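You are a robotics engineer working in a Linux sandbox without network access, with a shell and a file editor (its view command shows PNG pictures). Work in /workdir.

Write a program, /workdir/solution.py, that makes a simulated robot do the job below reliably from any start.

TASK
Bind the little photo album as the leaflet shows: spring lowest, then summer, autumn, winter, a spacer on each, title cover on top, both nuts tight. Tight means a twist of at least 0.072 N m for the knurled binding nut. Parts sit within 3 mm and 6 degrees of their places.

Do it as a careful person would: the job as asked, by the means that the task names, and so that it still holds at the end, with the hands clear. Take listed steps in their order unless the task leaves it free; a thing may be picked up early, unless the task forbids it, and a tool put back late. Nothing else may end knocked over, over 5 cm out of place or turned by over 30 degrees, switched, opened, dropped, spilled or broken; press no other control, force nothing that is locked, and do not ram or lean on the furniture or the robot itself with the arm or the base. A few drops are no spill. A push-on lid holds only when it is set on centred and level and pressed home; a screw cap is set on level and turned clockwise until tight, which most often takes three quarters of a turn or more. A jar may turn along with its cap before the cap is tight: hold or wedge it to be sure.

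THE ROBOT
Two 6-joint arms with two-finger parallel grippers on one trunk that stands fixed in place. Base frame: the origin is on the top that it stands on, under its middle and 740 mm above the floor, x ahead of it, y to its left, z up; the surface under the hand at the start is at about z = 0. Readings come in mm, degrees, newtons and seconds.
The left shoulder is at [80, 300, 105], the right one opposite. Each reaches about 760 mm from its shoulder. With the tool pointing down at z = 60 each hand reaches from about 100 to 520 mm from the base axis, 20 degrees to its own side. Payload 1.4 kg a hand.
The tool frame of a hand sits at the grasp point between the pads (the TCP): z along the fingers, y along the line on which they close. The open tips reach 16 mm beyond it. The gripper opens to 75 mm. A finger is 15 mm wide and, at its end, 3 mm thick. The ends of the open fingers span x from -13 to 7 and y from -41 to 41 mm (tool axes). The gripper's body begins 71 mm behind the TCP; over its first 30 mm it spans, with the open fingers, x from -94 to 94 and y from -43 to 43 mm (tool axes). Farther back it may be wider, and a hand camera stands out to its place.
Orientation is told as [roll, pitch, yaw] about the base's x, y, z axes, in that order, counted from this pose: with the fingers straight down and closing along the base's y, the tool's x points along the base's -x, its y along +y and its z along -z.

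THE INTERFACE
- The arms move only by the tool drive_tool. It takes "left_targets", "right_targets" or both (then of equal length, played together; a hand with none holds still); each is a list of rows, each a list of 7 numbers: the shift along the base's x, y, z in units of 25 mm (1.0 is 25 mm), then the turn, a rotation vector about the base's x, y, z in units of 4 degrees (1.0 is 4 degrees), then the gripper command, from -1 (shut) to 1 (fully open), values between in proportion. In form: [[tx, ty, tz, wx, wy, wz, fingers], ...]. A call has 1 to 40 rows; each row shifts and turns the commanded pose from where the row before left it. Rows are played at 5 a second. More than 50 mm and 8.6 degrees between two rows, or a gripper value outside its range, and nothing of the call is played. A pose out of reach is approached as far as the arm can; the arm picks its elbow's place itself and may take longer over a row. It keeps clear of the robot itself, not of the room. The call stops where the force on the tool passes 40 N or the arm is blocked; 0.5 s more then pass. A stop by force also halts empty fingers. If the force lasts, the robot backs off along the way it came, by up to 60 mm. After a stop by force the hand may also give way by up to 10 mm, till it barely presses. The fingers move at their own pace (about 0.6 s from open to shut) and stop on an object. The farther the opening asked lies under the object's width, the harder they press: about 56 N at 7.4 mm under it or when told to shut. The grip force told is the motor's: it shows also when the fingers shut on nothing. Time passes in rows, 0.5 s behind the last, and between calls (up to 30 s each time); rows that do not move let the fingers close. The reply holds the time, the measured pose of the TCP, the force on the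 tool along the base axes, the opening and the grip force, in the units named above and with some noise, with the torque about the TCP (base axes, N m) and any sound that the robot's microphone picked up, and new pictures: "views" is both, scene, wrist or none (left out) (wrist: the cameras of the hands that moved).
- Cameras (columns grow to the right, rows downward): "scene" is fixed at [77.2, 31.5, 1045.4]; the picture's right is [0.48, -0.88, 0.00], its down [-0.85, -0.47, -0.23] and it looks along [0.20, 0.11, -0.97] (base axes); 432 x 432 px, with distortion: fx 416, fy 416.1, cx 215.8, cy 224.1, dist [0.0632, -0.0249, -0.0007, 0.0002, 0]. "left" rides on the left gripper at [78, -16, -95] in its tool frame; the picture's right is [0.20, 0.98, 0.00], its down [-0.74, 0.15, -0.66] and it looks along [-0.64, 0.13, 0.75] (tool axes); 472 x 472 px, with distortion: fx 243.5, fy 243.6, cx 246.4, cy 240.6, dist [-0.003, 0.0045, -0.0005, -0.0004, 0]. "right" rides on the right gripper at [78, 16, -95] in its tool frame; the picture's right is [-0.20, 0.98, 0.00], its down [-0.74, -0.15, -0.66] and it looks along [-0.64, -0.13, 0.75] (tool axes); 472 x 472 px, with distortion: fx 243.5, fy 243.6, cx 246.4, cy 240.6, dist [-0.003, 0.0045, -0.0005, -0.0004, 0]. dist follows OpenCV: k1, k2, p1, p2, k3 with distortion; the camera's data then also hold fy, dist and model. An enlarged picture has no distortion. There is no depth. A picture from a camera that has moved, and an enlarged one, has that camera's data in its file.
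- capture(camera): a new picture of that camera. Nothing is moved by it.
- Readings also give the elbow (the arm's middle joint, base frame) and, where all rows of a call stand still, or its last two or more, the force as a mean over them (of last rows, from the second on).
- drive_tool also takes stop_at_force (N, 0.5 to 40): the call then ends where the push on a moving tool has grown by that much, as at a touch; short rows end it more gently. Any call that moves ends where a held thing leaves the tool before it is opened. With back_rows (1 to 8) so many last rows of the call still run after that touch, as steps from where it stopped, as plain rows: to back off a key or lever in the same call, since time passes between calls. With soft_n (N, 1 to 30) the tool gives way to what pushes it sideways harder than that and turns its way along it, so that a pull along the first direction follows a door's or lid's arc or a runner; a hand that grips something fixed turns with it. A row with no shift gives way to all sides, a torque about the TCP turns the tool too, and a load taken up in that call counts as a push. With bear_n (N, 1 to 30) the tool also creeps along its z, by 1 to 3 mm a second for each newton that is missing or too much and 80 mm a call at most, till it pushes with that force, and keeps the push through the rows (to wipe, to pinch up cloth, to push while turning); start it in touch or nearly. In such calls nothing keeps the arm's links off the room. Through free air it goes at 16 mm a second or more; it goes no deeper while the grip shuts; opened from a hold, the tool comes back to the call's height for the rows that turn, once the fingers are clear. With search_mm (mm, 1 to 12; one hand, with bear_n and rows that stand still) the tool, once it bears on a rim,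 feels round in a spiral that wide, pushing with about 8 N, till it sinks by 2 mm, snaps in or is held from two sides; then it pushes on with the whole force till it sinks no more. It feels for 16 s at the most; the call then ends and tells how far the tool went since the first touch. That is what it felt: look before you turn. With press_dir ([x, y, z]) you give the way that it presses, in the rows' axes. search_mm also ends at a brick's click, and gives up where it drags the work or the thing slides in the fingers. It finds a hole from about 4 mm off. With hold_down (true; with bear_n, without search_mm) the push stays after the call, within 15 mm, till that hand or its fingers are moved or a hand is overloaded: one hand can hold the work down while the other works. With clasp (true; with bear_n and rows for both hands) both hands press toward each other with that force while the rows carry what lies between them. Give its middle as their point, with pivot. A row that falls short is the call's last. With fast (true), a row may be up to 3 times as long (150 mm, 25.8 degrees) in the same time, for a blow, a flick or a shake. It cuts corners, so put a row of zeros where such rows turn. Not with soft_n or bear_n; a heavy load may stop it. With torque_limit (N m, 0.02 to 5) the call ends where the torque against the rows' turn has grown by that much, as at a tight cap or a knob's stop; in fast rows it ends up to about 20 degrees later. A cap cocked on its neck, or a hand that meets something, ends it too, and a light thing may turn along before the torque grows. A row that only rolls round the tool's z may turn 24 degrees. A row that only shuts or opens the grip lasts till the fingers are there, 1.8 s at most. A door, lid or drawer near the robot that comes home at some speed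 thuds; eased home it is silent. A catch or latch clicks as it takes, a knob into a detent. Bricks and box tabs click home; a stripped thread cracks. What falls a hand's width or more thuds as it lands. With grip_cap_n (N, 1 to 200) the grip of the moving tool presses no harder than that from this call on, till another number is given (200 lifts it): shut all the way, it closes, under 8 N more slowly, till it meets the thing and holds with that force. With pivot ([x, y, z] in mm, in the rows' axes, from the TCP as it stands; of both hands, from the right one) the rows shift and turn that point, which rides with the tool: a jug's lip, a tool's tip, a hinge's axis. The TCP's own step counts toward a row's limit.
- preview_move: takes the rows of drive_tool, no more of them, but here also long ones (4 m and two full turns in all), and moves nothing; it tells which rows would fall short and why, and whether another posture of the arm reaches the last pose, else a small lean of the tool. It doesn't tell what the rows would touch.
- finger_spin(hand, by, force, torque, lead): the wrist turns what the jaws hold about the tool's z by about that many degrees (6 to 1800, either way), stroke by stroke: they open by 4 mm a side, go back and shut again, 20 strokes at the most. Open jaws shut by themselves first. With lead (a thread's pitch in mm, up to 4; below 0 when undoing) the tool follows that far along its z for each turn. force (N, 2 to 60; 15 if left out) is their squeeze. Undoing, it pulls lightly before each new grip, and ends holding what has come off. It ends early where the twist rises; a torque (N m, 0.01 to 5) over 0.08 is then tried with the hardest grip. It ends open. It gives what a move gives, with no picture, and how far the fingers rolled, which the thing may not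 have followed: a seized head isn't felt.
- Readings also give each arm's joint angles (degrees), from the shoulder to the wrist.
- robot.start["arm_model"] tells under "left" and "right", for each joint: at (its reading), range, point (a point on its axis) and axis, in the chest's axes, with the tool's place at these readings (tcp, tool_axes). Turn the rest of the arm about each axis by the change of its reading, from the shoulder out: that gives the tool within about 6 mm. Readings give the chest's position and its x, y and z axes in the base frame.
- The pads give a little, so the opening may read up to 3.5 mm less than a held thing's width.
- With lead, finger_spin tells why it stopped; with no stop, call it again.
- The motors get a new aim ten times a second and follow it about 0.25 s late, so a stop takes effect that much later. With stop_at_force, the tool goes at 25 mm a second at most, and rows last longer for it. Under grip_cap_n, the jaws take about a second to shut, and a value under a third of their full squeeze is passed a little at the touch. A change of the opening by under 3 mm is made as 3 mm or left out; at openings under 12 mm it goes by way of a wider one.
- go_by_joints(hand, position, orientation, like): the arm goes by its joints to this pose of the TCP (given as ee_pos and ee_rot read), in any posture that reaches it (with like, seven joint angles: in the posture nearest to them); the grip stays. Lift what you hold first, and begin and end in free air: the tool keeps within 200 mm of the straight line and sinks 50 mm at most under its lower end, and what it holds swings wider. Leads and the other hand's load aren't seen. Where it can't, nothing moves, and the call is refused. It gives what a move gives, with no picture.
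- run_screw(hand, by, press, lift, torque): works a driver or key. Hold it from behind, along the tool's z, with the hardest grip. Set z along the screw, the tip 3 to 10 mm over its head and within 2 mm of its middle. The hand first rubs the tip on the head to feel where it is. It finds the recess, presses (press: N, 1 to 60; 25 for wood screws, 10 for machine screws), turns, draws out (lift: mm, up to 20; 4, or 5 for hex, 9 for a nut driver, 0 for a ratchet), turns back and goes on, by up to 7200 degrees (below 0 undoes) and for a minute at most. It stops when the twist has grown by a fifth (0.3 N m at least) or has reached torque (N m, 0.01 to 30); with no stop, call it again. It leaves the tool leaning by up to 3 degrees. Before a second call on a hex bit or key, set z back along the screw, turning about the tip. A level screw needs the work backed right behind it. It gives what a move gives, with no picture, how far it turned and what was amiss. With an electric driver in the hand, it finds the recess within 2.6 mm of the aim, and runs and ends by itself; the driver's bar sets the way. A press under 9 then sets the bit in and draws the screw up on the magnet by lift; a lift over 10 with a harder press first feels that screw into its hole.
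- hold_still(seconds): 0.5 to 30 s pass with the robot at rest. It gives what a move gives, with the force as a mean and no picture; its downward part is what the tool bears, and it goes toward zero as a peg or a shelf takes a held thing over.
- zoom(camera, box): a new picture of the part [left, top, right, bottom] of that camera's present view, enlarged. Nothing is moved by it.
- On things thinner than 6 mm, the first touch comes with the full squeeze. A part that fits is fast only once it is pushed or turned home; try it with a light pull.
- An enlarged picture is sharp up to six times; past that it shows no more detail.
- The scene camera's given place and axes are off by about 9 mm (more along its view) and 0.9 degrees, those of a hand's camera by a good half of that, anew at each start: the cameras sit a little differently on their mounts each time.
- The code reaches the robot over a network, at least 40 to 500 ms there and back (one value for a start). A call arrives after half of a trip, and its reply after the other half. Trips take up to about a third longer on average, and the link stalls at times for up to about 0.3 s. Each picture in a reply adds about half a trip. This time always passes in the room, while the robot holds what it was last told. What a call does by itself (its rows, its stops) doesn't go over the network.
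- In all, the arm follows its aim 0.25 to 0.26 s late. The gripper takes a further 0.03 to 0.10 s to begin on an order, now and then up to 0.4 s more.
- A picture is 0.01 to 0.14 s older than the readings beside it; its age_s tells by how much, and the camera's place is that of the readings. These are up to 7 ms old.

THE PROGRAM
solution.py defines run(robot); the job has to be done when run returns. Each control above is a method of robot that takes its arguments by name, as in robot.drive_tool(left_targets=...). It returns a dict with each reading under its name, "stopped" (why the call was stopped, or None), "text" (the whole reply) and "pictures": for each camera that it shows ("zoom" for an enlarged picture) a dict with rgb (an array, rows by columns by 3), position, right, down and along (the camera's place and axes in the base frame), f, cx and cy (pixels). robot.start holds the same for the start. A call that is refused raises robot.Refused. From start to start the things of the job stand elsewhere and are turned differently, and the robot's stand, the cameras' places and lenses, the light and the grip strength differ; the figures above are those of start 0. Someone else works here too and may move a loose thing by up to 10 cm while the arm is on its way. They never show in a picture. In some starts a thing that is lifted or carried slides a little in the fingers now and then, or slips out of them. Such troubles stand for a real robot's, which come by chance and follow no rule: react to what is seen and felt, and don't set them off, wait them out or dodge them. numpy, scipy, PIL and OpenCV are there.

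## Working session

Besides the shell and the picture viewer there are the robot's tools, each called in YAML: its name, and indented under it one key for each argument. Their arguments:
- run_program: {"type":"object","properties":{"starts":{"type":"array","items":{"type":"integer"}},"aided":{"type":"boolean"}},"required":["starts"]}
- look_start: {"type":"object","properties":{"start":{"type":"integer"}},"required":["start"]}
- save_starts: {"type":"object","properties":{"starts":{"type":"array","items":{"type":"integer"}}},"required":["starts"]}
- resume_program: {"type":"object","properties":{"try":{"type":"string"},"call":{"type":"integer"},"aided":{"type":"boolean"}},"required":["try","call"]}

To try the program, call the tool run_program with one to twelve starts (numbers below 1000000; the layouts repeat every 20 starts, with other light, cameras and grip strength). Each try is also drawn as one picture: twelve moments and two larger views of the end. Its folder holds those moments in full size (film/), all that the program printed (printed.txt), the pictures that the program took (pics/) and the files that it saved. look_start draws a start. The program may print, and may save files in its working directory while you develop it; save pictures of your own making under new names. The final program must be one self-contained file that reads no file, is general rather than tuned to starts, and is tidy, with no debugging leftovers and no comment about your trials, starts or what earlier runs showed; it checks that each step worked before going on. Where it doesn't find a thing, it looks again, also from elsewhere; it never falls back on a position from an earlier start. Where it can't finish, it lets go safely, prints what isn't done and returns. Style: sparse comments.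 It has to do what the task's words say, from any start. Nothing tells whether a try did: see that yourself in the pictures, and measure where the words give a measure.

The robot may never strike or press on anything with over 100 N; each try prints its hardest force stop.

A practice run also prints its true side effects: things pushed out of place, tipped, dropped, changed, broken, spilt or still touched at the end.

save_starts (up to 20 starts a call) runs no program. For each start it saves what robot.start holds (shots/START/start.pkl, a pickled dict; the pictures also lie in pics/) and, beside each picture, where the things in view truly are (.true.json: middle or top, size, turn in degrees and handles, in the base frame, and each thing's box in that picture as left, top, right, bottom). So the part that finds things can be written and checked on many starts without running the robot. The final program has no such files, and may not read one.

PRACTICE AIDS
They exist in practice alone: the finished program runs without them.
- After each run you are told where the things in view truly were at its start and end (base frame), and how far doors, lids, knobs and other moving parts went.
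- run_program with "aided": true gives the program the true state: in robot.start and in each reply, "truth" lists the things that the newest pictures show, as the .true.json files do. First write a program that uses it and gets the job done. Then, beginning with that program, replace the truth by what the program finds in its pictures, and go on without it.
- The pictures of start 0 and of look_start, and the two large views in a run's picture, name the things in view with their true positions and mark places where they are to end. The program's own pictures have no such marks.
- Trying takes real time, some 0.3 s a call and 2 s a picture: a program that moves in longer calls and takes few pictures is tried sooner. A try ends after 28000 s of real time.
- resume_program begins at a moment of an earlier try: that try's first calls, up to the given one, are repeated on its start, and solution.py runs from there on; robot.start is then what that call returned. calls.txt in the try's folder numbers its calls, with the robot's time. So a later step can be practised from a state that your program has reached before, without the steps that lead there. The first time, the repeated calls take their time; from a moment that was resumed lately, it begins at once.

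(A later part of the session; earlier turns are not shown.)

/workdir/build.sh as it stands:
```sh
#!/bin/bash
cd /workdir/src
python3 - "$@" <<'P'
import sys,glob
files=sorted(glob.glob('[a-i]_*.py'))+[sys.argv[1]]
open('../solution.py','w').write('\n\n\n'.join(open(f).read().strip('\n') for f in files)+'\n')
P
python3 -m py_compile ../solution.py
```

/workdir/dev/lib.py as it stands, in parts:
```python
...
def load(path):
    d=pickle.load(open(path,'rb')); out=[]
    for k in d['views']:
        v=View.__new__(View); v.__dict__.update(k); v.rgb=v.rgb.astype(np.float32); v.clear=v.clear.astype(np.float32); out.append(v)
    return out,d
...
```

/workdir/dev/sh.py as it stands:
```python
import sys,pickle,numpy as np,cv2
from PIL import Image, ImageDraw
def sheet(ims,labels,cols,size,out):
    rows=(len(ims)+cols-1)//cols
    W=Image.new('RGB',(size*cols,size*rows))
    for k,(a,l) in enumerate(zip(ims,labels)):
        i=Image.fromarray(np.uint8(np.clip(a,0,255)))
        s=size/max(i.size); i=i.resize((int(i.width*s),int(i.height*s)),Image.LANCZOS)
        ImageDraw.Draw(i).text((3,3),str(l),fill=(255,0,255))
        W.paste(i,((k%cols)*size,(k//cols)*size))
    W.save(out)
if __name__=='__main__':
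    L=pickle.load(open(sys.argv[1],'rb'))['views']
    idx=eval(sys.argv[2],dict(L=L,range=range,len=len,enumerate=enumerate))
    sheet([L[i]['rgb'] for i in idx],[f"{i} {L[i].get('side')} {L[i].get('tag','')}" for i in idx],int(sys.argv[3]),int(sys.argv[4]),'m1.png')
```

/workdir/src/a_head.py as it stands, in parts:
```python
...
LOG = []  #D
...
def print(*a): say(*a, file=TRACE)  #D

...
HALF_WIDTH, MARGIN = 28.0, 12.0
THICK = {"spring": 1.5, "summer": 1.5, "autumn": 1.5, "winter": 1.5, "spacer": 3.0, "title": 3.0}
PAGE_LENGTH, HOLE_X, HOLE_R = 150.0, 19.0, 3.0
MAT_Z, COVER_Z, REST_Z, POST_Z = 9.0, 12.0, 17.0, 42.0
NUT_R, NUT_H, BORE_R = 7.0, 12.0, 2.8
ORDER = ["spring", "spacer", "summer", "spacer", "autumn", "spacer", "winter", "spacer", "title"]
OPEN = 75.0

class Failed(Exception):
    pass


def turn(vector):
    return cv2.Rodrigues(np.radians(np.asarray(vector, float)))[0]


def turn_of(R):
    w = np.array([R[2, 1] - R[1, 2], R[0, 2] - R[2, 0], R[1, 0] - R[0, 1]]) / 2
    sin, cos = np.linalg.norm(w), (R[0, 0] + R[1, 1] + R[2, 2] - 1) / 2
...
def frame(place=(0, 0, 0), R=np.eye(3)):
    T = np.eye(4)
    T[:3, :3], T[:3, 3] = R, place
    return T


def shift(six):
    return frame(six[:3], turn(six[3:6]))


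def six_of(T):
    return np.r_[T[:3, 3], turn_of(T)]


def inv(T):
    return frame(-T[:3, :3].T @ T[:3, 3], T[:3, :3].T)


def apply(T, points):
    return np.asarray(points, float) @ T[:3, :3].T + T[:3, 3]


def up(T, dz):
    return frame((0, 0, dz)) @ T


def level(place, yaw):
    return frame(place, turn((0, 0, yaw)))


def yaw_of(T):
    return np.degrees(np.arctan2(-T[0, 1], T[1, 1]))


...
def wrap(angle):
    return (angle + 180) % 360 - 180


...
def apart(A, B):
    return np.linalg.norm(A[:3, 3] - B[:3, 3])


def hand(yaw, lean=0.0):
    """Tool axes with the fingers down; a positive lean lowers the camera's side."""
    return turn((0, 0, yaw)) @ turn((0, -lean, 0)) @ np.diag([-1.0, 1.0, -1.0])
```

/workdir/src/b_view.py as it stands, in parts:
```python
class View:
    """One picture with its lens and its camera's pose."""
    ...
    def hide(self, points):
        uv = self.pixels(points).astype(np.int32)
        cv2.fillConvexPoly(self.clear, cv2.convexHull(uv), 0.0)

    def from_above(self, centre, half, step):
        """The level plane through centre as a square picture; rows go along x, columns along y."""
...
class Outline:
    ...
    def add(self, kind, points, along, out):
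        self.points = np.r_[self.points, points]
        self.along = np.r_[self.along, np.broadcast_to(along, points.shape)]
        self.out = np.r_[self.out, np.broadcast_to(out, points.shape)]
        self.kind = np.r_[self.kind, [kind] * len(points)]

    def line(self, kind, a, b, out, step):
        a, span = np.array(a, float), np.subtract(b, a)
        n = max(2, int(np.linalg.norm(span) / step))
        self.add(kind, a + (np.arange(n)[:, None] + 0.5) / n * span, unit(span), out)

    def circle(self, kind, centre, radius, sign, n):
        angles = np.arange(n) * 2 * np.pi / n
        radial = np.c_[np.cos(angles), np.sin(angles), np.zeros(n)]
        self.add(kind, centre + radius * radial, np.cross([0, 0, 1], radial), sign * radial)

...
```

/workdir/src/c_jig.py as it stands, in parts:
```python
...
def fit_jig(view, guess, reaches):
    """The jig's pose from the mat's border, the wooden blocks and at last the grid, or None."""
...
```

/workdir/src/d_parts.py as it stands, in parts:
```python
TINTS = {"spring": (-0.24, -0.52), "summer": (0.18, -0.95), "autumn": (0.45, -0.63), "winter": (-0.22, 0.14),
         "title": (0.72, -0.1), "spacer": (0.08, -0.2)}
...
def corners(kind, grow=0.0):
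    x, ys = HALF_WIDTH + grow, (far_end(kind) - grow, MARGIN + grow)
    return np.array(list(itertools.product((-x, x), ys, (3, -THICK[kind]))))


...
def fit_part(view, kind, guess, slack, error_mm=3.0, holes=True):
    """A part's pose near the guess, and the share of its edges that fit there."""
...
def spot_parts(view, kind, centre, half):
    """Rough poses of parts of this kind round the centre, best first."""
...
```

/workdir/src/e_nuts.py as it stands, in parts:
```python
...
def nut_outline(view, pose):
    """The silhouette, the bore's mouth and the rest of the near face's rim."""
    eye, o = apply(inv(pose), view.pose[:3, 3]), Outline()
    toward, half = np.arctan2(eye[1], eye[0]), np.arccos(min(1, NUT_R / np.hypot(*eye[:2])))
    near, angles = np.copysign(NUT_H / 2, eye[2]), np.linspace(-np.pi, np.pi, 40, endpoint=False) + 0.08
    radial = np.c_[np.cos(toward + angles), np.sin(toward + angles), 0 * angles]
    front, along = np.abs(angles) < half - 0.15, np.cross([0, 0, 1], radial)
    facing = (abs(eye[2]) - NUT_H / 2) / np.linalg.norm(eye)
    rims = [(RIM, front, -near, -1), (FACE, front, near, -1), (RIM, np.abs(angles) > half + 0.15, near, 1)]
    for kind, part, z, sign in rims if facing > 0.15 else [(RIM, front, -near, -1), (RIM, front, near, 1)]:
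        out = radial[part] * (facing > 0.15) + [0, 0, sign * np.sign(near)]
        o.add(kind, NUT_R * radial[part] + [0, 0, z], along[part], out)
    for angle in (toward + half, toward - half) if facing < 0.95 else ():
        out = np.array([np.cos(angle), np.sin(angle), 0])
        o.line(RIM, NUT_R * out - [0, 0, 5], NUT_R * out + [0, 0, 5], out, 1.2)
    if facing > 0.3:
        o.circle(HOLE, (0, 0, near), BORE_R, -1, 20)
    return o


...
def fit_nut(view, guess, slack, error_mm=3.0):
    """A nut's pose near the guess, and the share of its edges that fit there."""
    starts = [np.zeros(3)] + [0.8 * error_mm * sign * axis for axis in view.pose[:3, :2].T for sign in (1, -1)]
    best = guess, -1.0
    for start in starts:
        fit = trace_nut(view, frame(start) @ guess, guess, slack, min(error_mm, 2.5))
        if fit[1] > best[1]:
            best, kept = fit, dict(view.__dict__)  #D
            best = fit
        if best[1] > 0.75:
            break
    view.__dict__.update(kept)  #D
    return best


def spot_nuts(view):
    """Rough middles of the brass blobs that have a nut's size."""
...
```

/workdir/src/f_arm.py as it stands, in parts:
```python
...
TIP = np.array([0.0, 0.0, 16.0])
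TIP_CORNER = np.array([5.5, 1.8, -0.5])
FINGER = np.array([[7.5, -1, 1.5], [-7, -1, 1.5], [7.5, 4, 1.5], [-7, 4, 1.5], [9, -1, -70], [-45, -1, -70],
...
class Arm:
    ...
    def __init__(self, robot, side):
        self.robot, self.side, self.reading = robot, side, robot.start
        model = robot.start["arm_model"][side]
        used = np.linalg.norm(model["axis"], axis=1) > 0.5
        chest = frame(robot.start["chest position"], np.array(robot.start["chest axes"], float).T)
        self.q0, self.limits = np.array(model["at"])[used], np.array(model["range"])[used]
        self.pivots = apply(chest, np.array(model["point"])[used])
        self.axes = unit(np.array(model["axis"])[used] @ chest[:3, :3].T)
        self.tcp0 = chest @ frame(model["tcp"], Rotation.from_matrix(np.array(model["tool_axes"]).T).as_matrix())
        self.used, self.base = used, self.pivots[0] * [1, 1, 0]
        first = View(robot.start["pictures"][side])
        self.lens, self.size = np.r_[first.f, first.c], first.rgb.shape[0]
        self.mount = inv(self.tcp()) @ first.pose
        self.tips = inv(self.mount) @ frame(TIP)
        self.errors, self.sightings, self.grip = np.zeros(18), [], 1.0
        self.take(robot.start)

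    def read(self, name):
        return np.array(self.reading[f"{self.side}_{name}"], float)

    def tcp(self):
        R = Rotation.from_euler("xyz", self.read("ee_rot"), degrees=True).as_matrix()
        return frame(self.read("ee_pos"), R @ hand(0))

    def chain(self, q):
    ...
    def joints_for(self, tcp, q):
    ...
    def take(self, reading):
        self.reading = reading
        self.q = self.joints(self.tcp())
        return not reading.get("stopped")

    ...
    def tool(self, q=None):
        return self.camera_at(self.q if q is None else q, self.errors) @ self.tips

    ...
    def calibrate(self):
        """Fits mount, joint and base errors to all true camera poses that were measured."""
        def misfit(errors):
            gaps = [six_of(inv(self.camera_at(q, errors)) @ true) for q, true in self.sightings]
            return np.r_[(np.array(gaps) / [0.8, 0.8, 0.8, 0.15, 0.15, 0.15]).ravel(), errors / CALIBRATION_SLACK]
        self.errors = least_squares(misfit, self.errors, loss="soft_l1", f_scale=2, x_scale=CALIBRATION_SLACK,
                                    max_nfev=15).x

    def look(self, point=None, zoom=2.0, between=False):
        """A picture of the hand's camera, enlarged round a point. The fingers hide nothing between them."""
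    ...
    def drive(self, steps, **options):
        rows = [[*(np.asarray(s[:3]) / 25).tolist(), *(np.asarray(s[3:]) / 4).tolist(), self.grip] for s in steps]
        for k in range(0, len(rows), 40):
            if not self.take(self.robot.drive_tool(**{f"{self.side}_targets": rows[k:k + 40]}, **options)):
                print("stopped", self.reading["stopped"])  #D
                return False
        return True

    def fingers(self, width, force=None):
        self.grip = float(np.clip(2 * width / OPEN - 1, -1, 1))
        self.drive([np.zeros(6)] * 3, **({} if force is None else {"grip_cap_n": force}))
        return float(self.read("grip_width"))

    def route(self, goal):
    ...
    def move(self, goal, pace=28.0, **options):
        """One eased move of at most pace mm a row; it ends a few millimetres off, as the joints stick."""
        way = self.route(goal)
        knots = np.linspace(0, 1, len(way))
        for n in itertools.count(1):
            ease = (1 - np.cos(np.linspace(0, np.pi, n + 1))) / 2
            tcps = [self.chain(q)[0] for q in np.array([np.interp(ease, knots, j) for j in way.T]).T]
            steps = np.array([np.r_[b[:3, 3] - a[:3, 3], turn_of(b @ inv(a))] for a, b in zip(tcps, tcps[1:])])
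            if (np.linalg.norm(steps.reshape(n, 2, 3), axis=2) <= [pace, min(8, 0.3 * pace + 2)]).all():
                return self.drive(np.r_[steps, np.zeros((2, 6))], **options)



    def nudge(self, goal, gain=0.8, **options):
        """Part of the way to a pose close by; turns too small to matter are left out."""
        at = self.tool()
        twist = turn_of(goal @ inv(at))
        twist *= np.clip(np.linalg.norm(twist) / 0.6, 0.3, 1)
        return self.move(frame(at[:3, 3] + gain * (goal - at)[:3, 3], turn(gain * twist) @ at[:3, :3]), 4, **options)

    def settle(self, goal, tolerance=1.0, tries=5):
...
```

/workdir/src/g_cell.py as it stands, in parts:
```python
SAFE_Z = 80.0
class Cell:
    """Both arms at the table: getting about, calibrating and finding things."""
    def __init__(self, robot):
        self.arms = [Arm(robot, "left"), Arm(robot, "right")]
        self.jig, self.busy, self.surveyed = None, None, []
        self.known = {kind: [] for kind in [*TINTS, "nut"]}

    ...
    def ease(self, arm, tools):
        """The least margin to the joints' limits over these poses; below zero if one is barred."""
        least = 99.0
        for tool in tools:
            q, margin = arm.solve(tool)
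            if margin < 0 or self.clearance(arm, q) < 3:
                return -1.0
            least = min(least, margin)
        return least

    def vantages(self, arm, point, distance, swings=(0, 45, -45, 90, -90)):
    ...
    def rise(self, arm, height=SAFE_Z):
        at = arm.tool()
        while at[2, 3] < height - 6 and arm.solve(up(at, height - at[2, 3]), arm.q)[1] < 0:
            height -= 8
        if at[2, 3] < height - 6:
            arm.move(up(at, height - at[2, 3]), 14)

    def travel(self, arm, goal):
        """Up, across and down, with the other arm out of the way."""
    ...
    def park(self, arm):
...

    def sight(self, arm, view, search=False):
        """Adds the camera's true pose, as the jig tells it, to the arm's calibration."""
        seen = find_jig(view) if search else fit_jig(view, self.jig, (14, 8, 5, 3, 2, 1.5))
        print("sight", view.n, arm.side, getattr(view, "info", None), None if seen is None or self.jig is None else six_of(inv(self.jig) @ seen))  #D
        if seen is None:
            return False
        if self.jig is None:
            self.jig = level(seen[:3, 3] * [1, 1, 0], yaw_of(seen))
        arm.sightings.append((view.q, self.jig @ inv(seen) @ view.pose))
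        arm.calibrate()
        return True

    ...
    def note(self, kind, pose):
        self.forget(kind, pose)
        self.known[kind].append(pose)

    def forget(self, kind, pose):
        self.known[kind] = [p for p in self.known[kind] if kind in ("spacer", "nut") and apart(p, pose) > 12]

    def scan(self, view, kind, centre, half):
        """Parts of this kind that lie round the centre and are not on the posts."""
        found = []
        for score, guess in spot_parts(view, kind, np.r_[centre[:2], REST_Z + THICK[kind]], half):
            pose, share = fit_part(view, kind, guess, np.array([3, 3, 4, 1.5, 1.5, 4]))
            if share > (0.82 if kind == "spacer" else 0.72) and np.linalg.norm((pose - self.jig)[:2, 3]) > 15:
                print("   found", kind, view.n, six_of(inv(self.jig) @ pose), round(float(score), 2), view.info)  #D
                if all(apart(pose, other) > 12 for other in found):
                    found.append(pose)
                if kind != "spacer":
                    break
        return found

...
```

```bash
cd /workdir && python3 - <<'E'
def sub(p,a,b):
    s=open(p).read(); assert a in s,(p,a); open(p,'w').write(s.replace(a,b))
sub('src/a_head.py','''THICK = {"spring": 1.5, "summer": 1.5, "autumn": 1.5, "winter": 1.5,''','''THICK = {"spring": 1.7, "summer": 1.7, "autumn": 1.7, "winter": 1.7,''')
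sub('src/a_head.py','''class Failed(Exception):
    pass
''','''class Failed(Exception):
    """The job cannot go on."""


class Lost(Exception):
    """A step went wrong and has to be begun anew; near is where to look for the thing."""

    def __init__(self, near):
        self.near = near[:3, 3]
''')
sub('src/e_nuts.py','''o.add(kind, NUT_R * radial[part]''','''o.add(kind, (NUT_R - 0.2) * radial[part]''')
sub('src/f_arm.py','TIP_CORNER = np.array([5.5, 1.8, -0.5])','TIP_CORNER = np.array([5.5, 1.8, -1.0])')
sub('src/f_arm.py','''self.errors, self.sightings, self.grip = np.zeros(18), [], 1.0''','''self.errors, self.sightings, self.grip, self.load = np.zeros(18), [], 1.0, None''')
sub('src/f_arm.py','''            if not self.take(self.robot.drive_tool(**{f"{self.side}_targets": rows[k:k + 40]}, **options)):
                print("stopped", self.reading["stopped"])  #D
                return False
        return True

    def fingers(self, width, force=None):
        self.grip = float(np.clip(2 * width / OPEN - 1, -1, 1))
        self.drive([np.zeros(6)] * 3, **({} if force is None else {"grip_cap_n": force}))
        return float(self.read("grip_width"))
''','''            played = self.take(self.robot.drive_tool(**{f"{self.side}_targets": rows[k:k + 40]}, **options))
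            if not played:
                print("stopped", self.reading["stopped"], self.read("grip_width"))  #D
                self.take(self.robot.hold_still(seconds=1))
            if self.load and self.read("grip_width") < 0.6 * self.load:
                self.load = None
                raise Lost(self.tool())
            if not played:
                return False
        return True

    def fingers(self, width):
        self.grip, self.load = float(np.clip(2 * width / OPEN - 1, -1, 1)), None
        self.drive([np.zeros(6)] * 3)

    def grasp(self, width, force):
        """Shuts the fingers and tells whether they hold something of that width."""
        self.grip = -1.0
        self.drive([np.zeros(6)] * 3, grip_cap_n=force)
        print("   width", self.read("grip_width"), self.read("grip_force"))  #D
        if -4 < self.read("grip_width") - width < 2:
            self.load = width
        return self.load is not None
''')
sub('src/f_arm.py','''np.zeros((2, 6))], **options)



''','''np.zeros((2, 6))], **options)

''')
sub('src/d_parts.py','''    view.__dict__.update(kept)  #D
    return best
''','''    view.__dict__.update(kept)  #D
    view.calls = getattr(view, "calls", []) + [(kind, guess, slack, error_mm, holes, best)]  #D
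    return best
''')
sub('src/e_nuts.py','''    view.__dict__.update(kept)  #D
    return best
''','''    view.__dict__.update(kept)  #D
    view.calls = getattr(view, "calls", []) + [("nut", guess, slack, error_mm, None, best)]  #D
    return best
''')
E
cd dev && python3 tn.py | grep -v -e none -e survey | awk '{print}' | cut -c1-60 | sed -n '1~3p'
```

```text
5 15 [-2.  -2.7  1.4] 178 true 177.0 0.9 [(47, 52), (20, 20)
5 18 [-0.6 -3.2  0.9] 179 true 177.0 0.92 [(46, 52), (20, 20
5 21 [-1.3 -1.6  2.5] 92 true 92.0 0.9 [(47, 52), (18, 20), 
5 24 [-0.3 -2.3  1.6] 92 true 92.0 0.83 [(39, 52), (19, 20),
8 18 [ 1.4 -0.5 -1.1] S true S 0.81 [(39, 54), (18, 20), (18
8 21 [ 2.4 -3.2 -1.1] S true S 0.73 [(30, 52), (20, 20), (13
8 24 [ 0.  -1.1 -0.5] 172 true 177.0 0.89 [(44, 52), (20, 20
8 27 [ 0.1 -0.3  0.1] 173 true 177.0 0.91 [(46, 52), (20, 20
9 17 [ 0.9 -4.1  0. ] S true S 0.67 [(25, 52), (20, 20), (11
14 16 [-0.2 -1.8  0.9] 86 true 88.0 0.94 [(49, 52), (20, 20)
15 16 [ 0.6 -3.  -1.4] S true S 0.69 [(27, 54), (20, 20), (1
15 19 [ 0.7 -4.1 -0.9] S true S 0.86 [(44, 54), (19, 20), (1
15 22 [-1.6 -3.5  0.2] S true S 0.94 [(49, 52), (20, 20), (1
4 20 [ 0.7  1.5 -2.1] S true S 0.86 [(40, 52), (20, 20), (18
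4 23 [ 1.3 -1.9 -1.4] S true S 0.76 [(32, 53), (20, 20), (16
0.5832207202911377
```

```bash
cd /workdir && cat > src/h_stack.py <<'E'
PART_GRIP_N = 18
ON_REST = np.array([5, 5, 4, 1.5, 1.5, 4])
IN_HAND = np.array([2, 4, 3, 6, 3, 3])
ON_POSTS = np.array([1, 1, 4, 1, 1, 1.5])


class Stacker(Cell):
    """Puts the pages, spacers and the cover on the posts."""

    def seat(self, layer):
        """The layer's pose in the jig's frame."""
        return frame((0, 0, COVER_Z + sum(THICK[kind] for kind in ORDER[:layer + 1])))

    def plan_grip(self, kind, part, layer):
        """The arm and the tool's pose on the part that reach both its place and the posts."""
        options = []
        for arm, yaw, lean, back in itertools.product(self.arms, (-90, 90), (0, 8, 15, 22, 30, -8, -15, -22),
                                                      (0,) if kind == "spacer" else (0, 20, 40, 60)):
            cost = 0.25 * abs(lean) + 0.3 * back
            if options and cost - 12 > min(options)[0]:
                continue
            grip = frame((0, -back, -THICK[kind] / 2), hand(yaw, lean)) @ frame((0, 0, 3.5))
            margin = self.ease(arm, [part @ grip, self.jig @ self.seat(layer) @ grip])
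            if margin > 3:
                options.append((cost - min(margin, 12), len(options), arm, grip))
                options[-1] += ((yaw, lean, back, margin),)  #D
        if not options:
            raise Failed(f"the {kind} is out of reach")
        print("plan", kind, min(options)[2].side, min(options)[4])  #D
        return min(options)[2:4]

    def refit(self, view, kind, part):
        pose, share = fit_part(view, kind, part, ON_REST, 5)
        print("   refit", view.n, view.info, six_of(inv(part) @ pose))  #D
        if share > 0.65:
            return pose
        for pose in self.scan(view, kind, part[:3, 3], 110, part[2, 3]):
            if apart(pose, part) < 20:
                flipped = kind == "spacer" and abs(wrap(yaw_of(pose) - yaw_of(part))) > 90
                return pose @ level((0, 0, 0), 180 * flipped)
        raise Lost(part)

    def pick(self, arm, kind, part, grip):
        """Takes the part by its long edges; gives its pose in the tool's frame."""
        arm.grip = 0.9
        self.travel(arm, up(part @ grip, 35))
        part = self.refit(arm.look(), kind, part)
        arm.move(up(part @ grip, 10), 8)
        for _ in range(4):
            part = self.refit(arm.look(part[:3, 3], between=True), kind, part)
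            error = six_of(inv(part) @ arm.tool() @ inv(grip))
            print("   grip error", error)  #D
            if (np.abs(error) < [1.5, 2, 0.9, 2, 1.5, 1.5]).all():
                break
            if np.linalg.norm(error[:2]) > 4:
                arm.settle(up(part @ grip, 10), 2)
            arm.settle(part @ grip, 0.9)
        if not arm.grasp(2 * HALF_WIDTH, PART_GRIP_N):
            raise Lost(part)
        arm.source = arm.tool()
        held = inv(arm.source) @ part
        arm.move(up(arm.source, 25), 6)
        return self.in_hand(arm, kind, held)

    def in_hand(self, arm, kind, held, holes=True):
        view = arm.look((arm.tool() @ held)[:3, 3], between=True)
        for error_mm in (2, 5, 9):
            pose, share = fit_part(view, kind, view.tool @ held, IN_HAND * error_mm / 4, error_mm, holes)
            print("   in hand", view.n, view.info, six_of(inv(view.tool @ held) @ pose))  #D
            if share > 0.65:
                return inv(view.tool) @ pose
        raise Lost(view.tool)

    def track_jig(self, view, jig):
        """The jig's pose as this picture shows it, free of the arm's errors."""
        for reaches in ((3, 2, 1.5), (8, 5, 3, 2, 1.5), (20, 12, 8, 5, 3, 2, 1.5)):
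            seen = fit_jig(view, jig, reaches)
            print("   jig", view.n, getattr(view, "info", None), None if seen is None else six_of(inv(jig) @ seen))  #D
            if seen is not None:
                return seen
        raise Lost(view.tool)

    def observe(self, arm, kind, held, jig):
        holes = (inv(jig) @ arm.tool() @ held)[2, 3] > POST_Z + THICK[kind] + 0.5
        held, view = self.in_hand(arm, kind, held, bool(holes)), arm.look()
        view.hide(apply(view.tool @ held, corners(kind, 2)))
        jig = self.track_jig(view, jig)
        offset = six_of(inv(jig) @ view.tool @ held)
        print("   offset", offset, arm.read("force"))  #D
        return held, jig, offset

    def thread(self, arm, kind, held, layer):
        """Brings the holes over the posts and lowers the part on them."""
        jig, touch, tilt = self.jig, POST_Z + THICK[kind], np.zeros(2)

        def goal(z):
            return jig @ shift([0, 0, z, *np.clip(tilt, -1.5, 1.5), 0]) @ inv(held)

        self.travel(arm, goal(touch + 16))
        pushes = 0
        for _ in range(20):
            held, jig, offset = self.observe(arm, kind, held, jig)
            gap, tilt = offset[2] - touch, offset[3:5]
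            miss = np.linalg.norm(offset[:2]) + abs(offset[5]) * 0.3
            if gap < -2.5 and miss < 2:
                break
            if gap > 6 or miss > 2.5 and gap > 1:
                arm.settle(goal(touch + 4), 1.2, 3)
            elif pushes >= 4 or miss > 3:
                arm.move(up(arm.tool(), 12 + 2 * pushes), 6)
                pushes = 0
            elif gap > 1:
                arm.nudge(goal(touch - (1 if miss > 1.4 else 3.5)), 0.9)
            else:
                arm.nudge(goal(offset[2] - (1.5 if miss > 1.4 and gap > -1 else 3)), 1)
                pushes += 1
        else:
            raise Lost(arm.tool())
        tips = apply(inv(held), [[6, 0, 0], [-6, 0, 0]])[:, 2].min()
        low = self.seat(layer)[2, 3] + max(0, -tips - THICK[kind]) + 0.5
        for _ in range(4):
            z = (inv(jig) @ arm.tool() @ held)[2, 3]
            if z < low + 1.2:
                break
            arm.nudge(goal(max(low, z - 14)), 0.9)
        arm.fingers(68)
        arm.move(up(arm.tool(), POST_Z + 12 - arm.tool()[2, 3]), 8)

    def on_posts(self, arm, layer):
        """The layer's pose on the jig if the posts are seen to pass through it, else None."""
        kind, seat = ORDER[layer], self.seat(layer)
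        try:
            jig = self.track_jig(arm.look(), self.jig)
        except Lost:
            return None
        view = arm.look((jig @ seat)[:3, 3])
        for lift in (0, 5, 10, 16):
            if seat[2, 3] + lift < POST_Z:
                pose, share = fit_part(view, kind, jig @ up(seat, lift), ON_POSTS * (3 if lift else 1), 3, False)
                offset = six_of(inv(jig @ seat) @ pose)
                print("   seated", view.n, view.info, offset)  #D
                if share > 0.7 and np.linalg.norm(offset[:2]) < 2.5 and abs(offset[5]) < 3.5 and offset[2] > -1.5:
                    return inv(jig) @ pose
        return None

    def press(self, arm, layer):
        """Pushes the top layer down with the shut fingers between the posts."""
        tools = [self.jig @ self.seat(layer) @ frame(R=hand(yaw)) for yaw in (0, 30, -30, 60, -60)]
        tool = max(tools, key=lambda tool: self.ease(arm, [tool]))
        self.travel(arm, up(tool, POST_Z + 8 - tool[2, 3]))
        arm.fingers(0)
        arm.settle(up(tool, POST_Z + 3 - tool[2, 3]), 1.5)
        arm.move(up(tool, -5), 3)
        arm.move(up(tool, POST_Z + 12 - tool[2, 3]), 8)
        arm.fingers(68)

    def is_home(self, arm, layer, above):
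        """Checks that the layer lies on the stack, from elsewhere if need be, and presses it down if it is high."""
        others = self.vantages(arm, apply(self.jig, (0, 0, 25)), 190, (0, 60, -60))[:2]
        for pose in [None] * above + others:
            if pose is not None:
                self.travel(arm, pose)
            for _ in range(3):
                seen = self.on_posts(arm, layer)
                if seen is None:
                    break
                if seen[2, 3] < self.seat(layer)[2, 3] + 2.5:
                    self.top = seen
                    return True
                self.press(arm, layer)
        return False

    def stack(self, layer):
        kind, near = ORDER[layer], None
        for _ in range(6):
            part = self.locate(kind, set(ORDER[layer:]), near)
            self.forget(kind, part)
            if kind == "spacer" and abs(wrap(yaw_of(part) - yaw_of(self.jig))) > 90:
                part = part @ level((0, 0, 0), 180)
            arm, grip = self.plan_grip(kind, part, layer)
            try:
                self.thread(arm, kind, self.pick(arm, kind, part, grip), layer)
                near, above = self.jig[:3, 3], True
            except Lost as lost:
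                print("LOST", kind, arm.load, lost.near)  #D
                near, above = self.let_go(arm, lost.near), False
            if np.linalg.norm((near - self.jig[:3, 3])[:2]) < 70 and self.is_home(arm, layer, above):
                return
        raise Failed(f"the {kind} could not be put on")
E
python3 - <<'E'
def sub(p,a,b):
    s=open(p).read(); assert a in s,(p,a); open(p,'w').write(s.replace(a,b))
g='/workdir/src/g_cell.py'
sub(g,'''self.jig, self.busy, self.surveyed = None, None, []''','''self.jig, self.top, self.busy, self.surveyed = None, None, None, []''')
sub(g,'''        """The least margin to the joints' limits over these poses; below zero if one is barred."""
        least = 99.0
        for tool in tools:''','''        """The least margin to the joints' limits at and above these poses; below zero if one is barred."""
        least = 99.0
        for tool in tools + [up(tool, SAFE_Z + 5 - tool[2, 3]) for tool in tools]:''')
sub(g,'''    def sight(self''','''    def let_go(self, arm, near):
        """Puts what the hand holds back where it was taken, opens and rises; tells where to look for it."""
        try:
            if arm.load:
                self.travel(arm, up(arm.source, 10))
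                arm.settle(up(arm.source, 0.5), 1.5)
                near = arm.source[:3, 3]
        except Lost as lost:
            near = lost.near
        arm.fingers(min(OPEN, arm.read("grip_width") + 14))
        self.rise(arm)
        arm.fingers(OPEN)
        return near

    def sight(self''')
s=open(g).read()
i=s.index('    def scan(self')
s=s[:i]+'''    def scan(self, view, kind, centre, half, z):
        """Parts of this kind that lie round the centre with their top near z, but not on the stack."""
        found = []
        for score, guess in spot_parts(view, kind, np.r_[centre[:2], z], half):
            pose, share = fit_part(view, kind, guess, np.array([3, 3, 4, 1.5, 1.5, 4]))
            stacked = np.linalg.norm((pose - self.jig)[:2, 3]) < 15 and pose[2, 3] < POST_Z - 2
            if share > (0.82 if kind == "spacer" else 0.72) and not stacked:
                print("   found", kind, view.n, six_of(inv(self.jig) @ pose), round(float(score), 2), view.info)  #D
                if all(apart(pose, other) > 12 for other in found):
                    found.append(pose)
                if kind != "spacer":
                    break
        return found

    def scan_nuts(self, view):
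        """Rough places of what may be loose nuts."""
        for post in self.nutted:
            view.hide(apply(self.jig, post + np.array(list(itertools.product((-11, 11), (-11, 11), (30, 54))))))
        found = [frame(middle) for middle in spot_nuts(view)]
        print("   nuts", view.n, [(inv(self.jig) @ nut)[:2, 3].round() for nut in found])  #D
        return [nut for nut in found if (inv(self.jig) @ nut)[0, 3] < 235
                and all(apart(nut, other) > 12 for other in self.not_nuts)]

    def approach(self, spot, distances, skip=0):
        """Brings a hand's camera to one of the best vantages of a spot and gives that arm."""
        arms = sorted(self.arms, key=lambda arm: np.linalg.norm(spot - arm.base) - 60 * (arm is self.busy))
        for arm, distance in itertools.product(arms, distances):
            poses = self.vantages(arm, spot, distance)
            if poses:
                self.travel(arm, poses[skip % len(poses)])
                return arm
        return None

    def survey(self, spot, kinds, sought, skip):
        """Looks at a spot on the table and notes what lies round it; the sought thing may lie at any height."""
        arm = self.approach(spot, (300, 260, 340), skip)
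        view = arm and arm.look()
        for kind in kinds if arm else ():
            for z in (REST_Z, MAT_Z, 0, 28, 40) if kind == sought else (REST_Z,):
                found = self.scan_nuts(view) if kind == "nut" else self.scan(view, kind, spot, 200, z + THICK[kind])
                for pose in found:
                    self.note(kind, pose)
                if found or kind == "nut":
                    break

    def locate(self, kind, wanted, near=None):
        """Where a thing of this kind lies; looks about till one is seen."""
        spots = [(60, -63), (20, -340), (20, 220), (-60, -300), (110, -340), (-60, 220), (120, 220),
                 (-90, -63), (20, -200), (20, 90), (20, -460), (20, 340)]
        spots = [apply(self.jig, (x, y, 0)) for x, y in spots]
        if near is not None:
            self.known[kind] = []
            spots = [near * [1, 1, 0]] * 2 + sorted(spots, key=lambda spot: np.linalg.norm(spot - near))
        else:
            spots.sort(key=lambda spot: sum(np.linalg.norm(spot - s) < 1 for s in self.surveyed))
        for k, spot in enumerate(spots * 2):
            if self.known[kind]:
                return min(self.known[kind], key=lambda pose: apart(pose, self.jig if near is None else frame(near)))
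            visits = sum(np.linalg.norm(spot - s) < 1 for s in self.surveyed)
            self.surveyed.append(spot)
            self.survey(spot, [k for k in wanted if k in ("spacer", "nut") or not self.known[k]],
                        kind if near is not None or visits else None, 2 * visits)
        raise Failed(f"no {kind} was found")
'''
s=s.replace('''        for k, spot in enumerate(spots * 2):''','''        for spot in spots * 2:''')
s=s.replace('''        self.known = {kind: [] for kind in [*TINTS, "nut"]}''','''        self.known, self.nutted, self.not_nuts = {kind: [] for kind in [*TINTS, "nut"]}, [], []''')
open(g,'w').write(s)
sub('/workdir/src/f_arm.py','''self.errors, self.sightings, self.grip, self.load = np.zeros(18), [], 1.0, None''','''self.errors, self.sightings = np.zeros(18), []
        self.grip, self.load, self.source = 1.0, None, None''')
E
cat > src/t_run.py <<'E'
def dump(**more):
    for v in LOG:
        v.rgb = v.rgb.astype(np.uint8); v.clear = v.clear.astype(np.uint8)
    pickle.dump(dict(views=[v.__dict__ for v in LOG], **more), open("log.pkl", "wb"))

class Spy:
    def __init__(self, robot):
        self.robot, self.start, self.n, self.Refused = robot, robot.start, 0, robot.Refused
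    def __getattr__(self, name):
        def call(**k):
            self.n += 1
            return getattr(self.robot, name)(**k)
        return call

def save(b, robot):
    d = dict(b.__dict__); d["busy"] = None if b.busy is None else b.arms.index(b.busy)
    d["arms"] = [{k: v for k, v in a.__dict__.items() if k not in ("robot", "reading")} for a in b.arms]
    pickle.dump(d, open(f"state_{robot.n}.pkl", "wb")); print("STATE", robot.n)

def run(robot):
    robot = Spy(robot)
    b = Stacker(robot)
    try:
        b.park(b.arms[1])
        for arm in b.arms:
            b.calibrate(arm)
        for layer in range(9):
            save(b, robot)
            b.stack(layer)
        save(b, robot)
    finally:
        dump(jig=b.jig)
E
./build.sh t_run.py
```

```text
(no output)
```

run_program:
  starts: [5,8]

```text
start 5: the program ran to its end; ended at 697 s after 426 calls; force stops 0; side effects: none; picture: runs/016_start5/film.png
truly, at the start (base frame, mm): green album page middle [342.0, -344.0, 20.0], turned -90.0 degrees; spacer strip middle [417.0, -12.0, 19.0], turned -90.0 degrees; yellow album page middle [450.0, 185.0, 20.0], turned -93.0 degrees; spacer strip middle [417.0, -70.0, 19.0], turned -90.0 degrees; orange album page middle [429.0, -344.0, 20.0], turned -90.0 degrees; spacer strip middle [417.0, -128.0, 19.0], turned -90.0 degrees; blue album page middle [363.0, 190.0, 20.0], turned -93.0 degrees; spacer strip middle [417.0, -186.0, 19.0], turned -90.0 degrees; title cover middle [277.0, 195.0, 19.0], turned -93.0 degrees; knurled binding nut middle [209.0, -393.0, 6.0], turned 87.0 degrees; blue craft board middle [363.0, 190.0, 9.0], turned -93.0 degrees; blue craft board middle [342.0, -344.0, 9.0], turned -90.0 degrees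; blue craft board middle [342.0, -99.0, 9.0], turned -90.0 degrees; back cover middle [302.0, -99.0, 26.0], turned -90.0 degrees; leaflet middle [607.0, -99.0, 133.0], turned -90.0 degrees
truly, at the end (base frame, mm): green album page middle [302.0, -99.0, 14.0], turned -90.0 degrees; spacer strip middle [301.0, -36.0, 15.0], turned -90.0 degrees; yellow album page middle [301.0, -99.0, 19.0], turned -90.0 degrees; spacer strip middle [301.0, -36.0, 20.0], turned -91.0 degrees; orange album page middle [300.0, -99.0, 24.0], turned -91.0 degrees; spacer strip middle [302.0, -36.0, 25.0], turned -91.0 degrees; blue album page middle [301.0, -99.0, 29.0], turned -91.0 degrees; spacer strip middle [301.0, -36.0, 30.0], turned -90.0 degrees; title cover middle [302.0, -98.0, 33.0], turned -90.0 degrees; knurled binding nut middle [245.0, -438.0, 6.0], turned 2.0 degrees; knurled binding nut middle [209.0, -393.0, 6.0], turned 87.0 degrees; back cover middle [302.0, -99.0, 26.0], turned -90.0 degrees; blue craft board middle [342.0, -99.0, 9.0], turned -90.0 degrees; blue craft board middle [363.0, 190.0, 9.0], turned -93.0 degrees; blue craft board middle [342.0, -344.0, 9.0], turned -90.0 degrees; leaflet middle [607.0, -99.0, 133.0], turned -90.0 degrees

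start 8: the program ran to its end; ended at 655 s after 433 calls; force stops 0; side effects: none; picture: runs/016_start8/film.png
truly, at the start (base frame, mm): green album page middle [337.0, -60.0, 20.0], turned -91.0 degrees; spacer strip middle [417.0, 271.0, 19.0], turned -90.0 degrees; yellow album page middle [408.0, 463.0, 20.0], turned -90.0 degrees; spacer strip middle [417.0, 213.0, 19.0], turned -90.0 degrees; orange album page middle [424.0, -61.0, 20.0], turned -91.0 degrees; spacer strip middle [417.0, 155.0, 19.0], turned -90.0 degrees; blue album page middle [321.0, 464.0, 20.0], turned -90.0 degrees; spacer strip middle [417.0, 97.0, 19.0], turned -90.0 degrees; title cover middle [234.0, 464.0, 19.0], turned -90.0 degrees; knurled binding nut middle [277.0, -144.0, 15.0], turned -23.0 degrees; knurled binding nut middle [208.0, 12.0, 6.0], turned 87.0 degrees; blue craft board middle [337.0, -60.0, 9.0], turned -91.0 degrees; blue craft board middle [321.0, 464.0, 9.0], turned -90.0 degrees; blue craft board middle [342.0, 184.0, 9.0], turned -90.0 degrees; back cover middle [302.0, 184.0, 26.0], turned -90.0 degrees
truly, at the end (base frame, mm): green album page middle [302.0, 183.0, 14.0], turned -90.0 degrees; yellow album page middle [303.0, 183.0, 19.0], turned -90.0 degrees; orange album page middle [303.0, 184.0, 24.0], turned -90.0 degrees; blue album page middle [303.0, 183.0, 29.0], turned -90.0 degrees; spacer strip middle [302.0, 247.0, 30.0], turned -91.0 degrees; title cover middle [303.0, 184.0, 33.0], turned -90.0 degrees; knurled binding nut middle [277.0, -144.0, 15.0], turned -23.0 degrees; knurled binding nut middle [208.0, 12.0, 6.0], turned 87.0 degrees; back cover middle [302.0, 183.0, 26.0], turned -90.0 degrees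; blue craft board middle [342.0, 184.0, 9.0], turned -90.0 degrees; blue craft board middle [321.0, 464.0, 9.0], turned -90.0 degrees; leaflet middle [607.0, 184.0, 133.0], turned -90.0 degrees; blue craft board middle [337.0, -60.0, 9.0], turned -91.0 degrees
```

```bash
cd /workdir; grep -h -e plan -e seated -e LOST -e stopped -e STATE runs/016_start{5,8}/trace.txt | cut -c1-110
```

```text
STATE 46
plan spring right (90, 0, 0, np.float64(11.716545864719095))
   seated 40 ([1.0, 0.71], 0.06) [ 0.35 -0.6  -0.05  0.41  0.04  0.2 ]
STATE 81
plan spacer left (-90, 15, 0, np.float64(15.125782667788101))
   seated 56 ([1.0, 0.9], 0.17) [-0.58  0.62 -0.07  0.28  0.   -0.14]
STATE 132
plan summer left (-90, 8, 0, np.float64(14.445888785336521))
   seated 76 ([0.76, 0.99], 0.13) [-0.58 -0.09 -0.09  0.01 -0.17  0.35]
STATE 190
plan spacer right (90, 15, 0, np.float64(15.242482288552424))
   seated 92 ([1.0, 0.88], 0.09) [-0.84 -0.21  0.27 -0.28  0.01 -0.09]
STATE 229
plan autumn right (90, 0, 0, np.float64(11.716545864719095))
   seated 106 ([0.99, 0.68], 0.2) [-0.66  0.26  0.41  0.61 -0.14  0.54]
STATE 265
plan spacer right (90, 8, 0, np.float64(11.921960296015882))
   seated 120 ([0.98, 0.87], 0.09) [-0.6  -0.8   0.84 -0.58 -0.33 -0.22]
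STATE 296
plan winter left (-90, 8, 0, np.float64(18.630067041149744))
   seated 138 ([0.84, 1.0], 0.19) [ 0.02  0.09  1.43  0.17 -0.13 -1.35]
STATE 339
plan spacer right (90, 0, 0, np.float64(10.962170973804703))
   seated 152 ([1.0, 1.0], 0.09) [-0.62  0.02 -0.17 -1.3   0.1  -0.03]
STATE 374
plan title left (-90, 8, 0, np.float64(18.630067041149744))
   seated 170 ([0.82, 1.0], 0.12) [-0.14 -0.02  0.19 -0.25  0.09 -0.1 ]
STATE 426
stopped stopped in row 8 (right hand): the arm was blocked (forearm on something outside); the commanded pose 
STATE 44
plan spring left (-90, 8, 0, np.float64(13.222941223871615))
   seated 43 ([0.8, 1.0], 0.21) [-0.51 -0.71 -0.17 -0.11  0.36  0.02]
STATE 88
plan spacer left (-90, 0, 0, np.float64(12.743972778908983))
   seated 59 ([1.0, 0.9], 0.15) [-0.01  0.21 -0.55  0.57 -0.31 -0.03]
STATE 136
plan summer left (90, 8, 0, np.float64(12.116730539210181))
   seated 77 ([0.64, 0.96], 0.08) [-0.07 -0.46 -0.21  0.16  0.11 -0.03]
STATE 179
plan spacer left (90, 0, 0, np.float64(14.434939012075262))
   seated 92 ([0.99, 0.9], 0.1) [ 0.48  0.14 -0.71 -0.86  0.02  0.12]
STATE 221
plan autumn left (-90, 22, 0, np.float64(14.346930142850468))
   seated 106 ([0.58, 1.0], 0.19) [ 0.45  0.21  0.45 -0.8   0.5  -0.28]
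STATE 255
plan spacer left (90, 0, 0, np.float64(13.559865720324993))
   seated 120 ([1.0, 0.98], 0.07) [ 0.46  0.25 -0.1  -0.57 -0.11 -0.17]
STATE 288
plan winter left (90, 0, 0, np.float64(13.815954039303833))
   seated 150 ([1.0, 1.0], 0.06) [ 0.69 -0.39  0.17 -0.05  0.02  0.1 ]
STATE 349
plan spacer left (-90, 8, 0, np.float64(10.586146989547885))
   seated 176 ([1.0, 1.0], 0.11) [ 0.15 -0.71  0.22  1.15 -0.5  -0.21]
STATE 402
plan title left (90, 0, 0, np.float64(17.986046827340857))
   seated 188 ([0.97, 1.0], 0.12) [ 0.32 -0.05  0.12  0.07 -0.02 -0.11]
STATE 433
```

```bash
cd /workdir; grep -n -B4 -A3 stopped runs/016_start8/trace.txt | cut -c1-260; grep -n -i -B2 -A1 "block" runs/016_start8/calls.txt | cut -c1-300; ls runs/016_start8/film
```

```text
1:stopped stopped in row 8 (right hand): the arm was blocked (forearm on something outside); the commanded pose is now the measured one 75.1
2-jig match 5.11 [316.6 241.9   9. ] -6.000000000000001 ([169, 280], [89, 123], 0.97, 0.08)
3-sight 0 left ([169, 280], [89, 123], 0.97, 0.08) None
4-sight 1 left ([229, 232], [45, 122], 1.0, 0.07) [-2.67  4.08 -1.21  0.28 -0.03  0.14]
00_0s.png
01_34s.png
02_63s.png
03_100s.png
04_130s.png
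05_163s.png
06_204s.png
07_257s.png
08_317s.png
09_446s.png
10_550s.png
11_655s.png
```

```bash
cd /workdir; head -5 runs/016_start8/calls.txt | cut -c1-400; grep -c stopped runs/01[45]*/trace.txt; cd dev; cat > t.py <<'E'
from lib import *
for s in range(20):
    st=pickle.load(open(f'/workdir/shots/{s}/start.pkl','rb'))
    print(s,st['left_ee_pos'],st['right_ee_pos'],np.round(st['right_ee_rot']),np.round(st['right_joint angles']))
ims=[cv2.imread(f'../runs/016_start8/film/{n}')[...,::-1] for n in ('00_0s.png','01_34s.png')]
print(ims[0].shape)
cv2.imwrite('m1.png',np.hstack(ims)[...,::-1])
E
python3 t.py
```

```text
1 2.2 s drive_tool
2 3.9 s hold_still
3 12.9 s drive_tool
4 14.1 s drive_tool
5 14.3 s capture
runs/014_start0/trace.txt:0
runs/014_start2/trace.txt:0
runs/015_start14/trace.txt:1
runs/015_start15/trace.txt:1
runs/015_start4/trace.txt:0
runs/015_start5/trace.txt:0
runs/015_start8/trace.txt:0
runs/015_start9/trace.txt:1
0 [396.8, 296.6, 110.2] [387.5, -220.9, 118.5] [-0.  2.  0.] [12. 26.  0. 74. 82. 90. 12.]
1 [388.6, 221.1, 147.4] [397.3, -297.3, 117.9] [0. 2. 1.] [ 0. 27.  0. 74. 82. 90. -1.]
2 [388.0, 220.7, 122.3] [197.1, -626.7, 117.1] [-1.  0. -0.] [-61.  22.   0.  80.  77.  91. -60.]
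3 [387.6, 220.3, 122.4] [396.9, -296.4, 123.9] [ 0.  2. -0.] [ 0. 27.  0. 72. 83. 90.  0.]
4 [188.7, 629.1, 110.5] [388.2, -220.2, 119.5] [-0.  2.  0.] [12. 26.  0. 74. 82. 90. 12.]
5 [387.1, 220.8, 107.2] [397.5, -296.6, 118.3] [0. 2. 0.] [ 0. 27.  0. 74. 82. 90.  0.]
6 [396.3, 296.8, 110.7] [386.6, -220.9, 119.0] [-0.  2.  0.] [12. 26.  0. 74. 82. 90. 12.]
7 [388.0, 221.4, 125.5] [398.2, -297.1, 117.7] [0. 2. 1.] [ 0. 27.  0. 74. 82. 90. -0.]
8 [187.9, 629.6, 109.6] [388.9, -220.0, 118.5] [-0.  2. -1.] [12. 26.  0. 74. 81. 90. 13.]
9 [389.2, 219.6, 108.3] [397.1, -296.8, 118.3] [0. 2. 0.] [ 0. 27.  0. 74. 82. 90.  0.]
10 [388.0, 220.6, 122.7] [398.1, -296.9, 117.8] [0. 2. 0.] [ 0. 27.  0. 74. 82. 90.  0.]
11 [193.1, 627.3, 110.4] [388.9, -220.8, 118.9] [-0.  2. -0.] [12. 26.  0. 74. 82. 90. 12.]
12 [187.3, 629.7, 111.1] [384.6, -221.5, 120.6] [-0.  3.  0.] [12. 26.  0. 74. 83. 90. 12.]
13 [387.6, 220.7, 130.3] [396.0, -296.6, 119.6] [0. 2. 0.] [ 0. 27.  0. 73. 82. 90.  0.]
14 [388.3, 221.0, 121.3] [189.1, -628.0, 117.5] [-1.  0. -0.] [-62.  21.   0.  81.  77.  90. -62.]
15 [387.4, 220.7, 132.5] [396.6, -297.1, 119.3] [ 0.  2. -0.] [ 0. 27.  0. 73. 82. 90.  0.]
16 [387.4, 220.9, 132.3] [201.7, -623.6, 116.8] [-1.  0. -0.] [-60.  22.   0.  80.  77.  91. -60.]
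17 [387.8, 220.3, 122.7] [201.7, -623.8, 116.6] [-1. -0. -0.] [-60.  22.   0.  80.  77.  90. -60.]
18 [387.3, 220.6, 133.6] [397.8, -296.6, 117.2] [0. 2. 0.] [ 0. 27.  0. 74. 82. 90.  0.]
19 [396.5, 296.3, 110.7] [386.7, -220.6, 118.9] [-0.  2.  0.] [12. 26.  0. 74. 82. 90. 12.]
(400, 640, 3)
```

View /workdir/dev/m1.png

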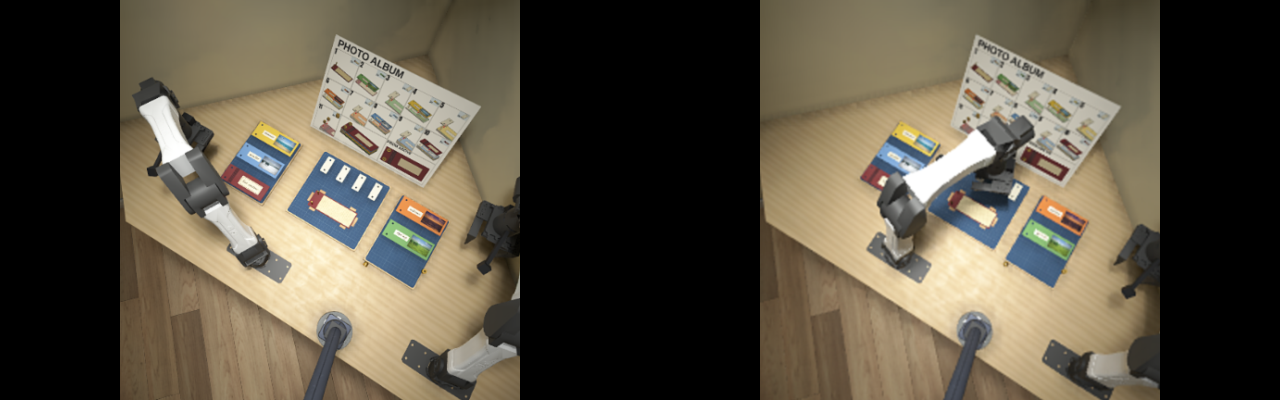

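```bash
cd /workdir; grep -h -m1 stopped runs/015_start{9,14,15}/trace.txt | cut -c1-140; grep -n stopped runs/015_start{9,14,15}/trace.txt | cut -c1-60; cd dev; cat > t.py <<'E'
from lib import *
ims=[]
for s in (8,0,5,9):
    st=pickle.load(open(f'/workdir/shots/{s}/start.pkl','rb'))
    v=View(st['pictures']['scene'])
    c=[t for t in json.load(open(f'/workdir/shots/{s}/pics/000_scene.true.json'))['things'] if t['name']=='back cover'][0]['centre']
    pts,rgb,seen=v.from_above(np.array([400,c[1],0.]),800,4)
    im=np.ascontiguousarray(rgb[::-1,::-1]).astype(np.uint8)
    def px(x,y): return (int(200-(y-c[1])/4),int(200-(x-400)/4))
    for sg in (1,-1): cv2.line(im,px(1002,c[1]),px(202,c[1]+sg*800),(255,0,0),1)
    for y in (300,-300): cv2.circle(im,px(60,y),3,(0,255,0),-1)
    ims.append(im)
sheet(ims,[8,0,5,9],4,401,'m1.png')
class R:
    start=pickle.load(open('/workdir/shots/8/start.pkl','rb'))
c=Cell(R); a=c.arms[1]
def drive(steps,**k):
    T=a.tcp(); q=a.q
    for i,s in enumerate(steps):
        T=frame(T[:3,3]+s[:3],turn(s[3:])@T[:3,:3]); q=a.joints_for(T,q); piv=a.chain(q)[1]
        print(i+1,T[:3,3].round(),piv[3].round(),piv[4].round(),round(piv[3][0]-piv[3][1]),round(piv[4][0]-piv[4][1]))
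a.drive=drive
c.park(a)
E
python3 t.py
```

```text
stopped stopped in row 8 (left hand): the arm was blocked (forearm on something outside); the commanded pose is now the measured one
stopped stopped in row 12 (left hand): the arm was blocked; the commanded pose is now the measured one
stopped stopped in row 11 (left hand): the arm was blocked (forearm on something outside); the commanded pose is now the measured one
runs/015_start9/trace.txt:1:stopped stopped in row 8 (left h
runs/015_start14/trace.txt:1:stopped stopped in row 12 (left
runs/015_start15/trace.txt:1:stopped stopped in row 11 (left
1 [ 388. -222.  119.] [ 438. -222.  358.] [ 475. -214.  283.] 660 689
2 [ 384. -227.  120.] [ 434. -227.  359.] [ 471. -220.  284.] 661 691
3 [ 377. -235.  121.] [ 426. -236.  361.] [ 463. -230.  286.] 662 693
4 [ 368. -246.  123.] [ 415. -249.  363.] [ 453. -243.  288.] 663 696
5 [ 357. -260.  126.] [ 401. -264.  366.] [ 440. -260.  292.] 665 700
6 [ 343. -276.  128.] [ 385. -282.  369.] [ 425. -280.  295.] 667 704
7 [ 329. -294.  132.] [ 367. -301.  373.] [ 407. -302.  299.] 668 709
8 [ 313. -313.  135.] [ 347. -322.  377.] [ 388. -325.  304.] 669 714
9 [ 296. -334.  139.] [ 326. -344.  381.] [ 368. -351.  309.] 669 719
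10 [ 279. -355.  142.] [ 304. -365.  385.] [ 346. -377.  314.] 669 723
11 [ 261. -375.  146.] [ 282. -386.  389.] [ 324. -402.  319.] 668 727
12 [ 244. -396.  149.] [ 261. -406.  393.] [ 302. -428.  323.] 667 730
13 [ 229. -415.  153.] [ 241. -424.  397.] [ 281. -451.  328.] 665 732
14 [ 214. -433.  156.] [ 223. -441.  400.] [ 260. -473.  332.] 664 733
15 [ 201. -449.  159.] [ 207. -455.  403.] [ 242. -491.  336.] 662 733
16 [ 190. -463.  161.] [ 194. -467.  405.] [ 226. -507.  339.] 661 732
17 [ 181. -474.  163.] [ 183. -477.  407.] [ 213. -519.  341.] 660 731
18 [ 174. -482.  165.] [ 176. -484.  409.] [ 203. -528.  343.] 660 731
19 [ 170. -487.  165.] [ 171. -488.  410.] [ 197. -533.  344.] 659 730
20 [ 169. -488.  166.] [ 169. -490.  410.] [ 195. -535.  344.] 659 730
21 [ 169. -488.  166.] [ 169. -490.  410.] [ 195. -535.  344.] 659 730
22 [ 169. -488.  166.] [ 169. -490.  410.] [ 195. -535.  344.] 659 730
```

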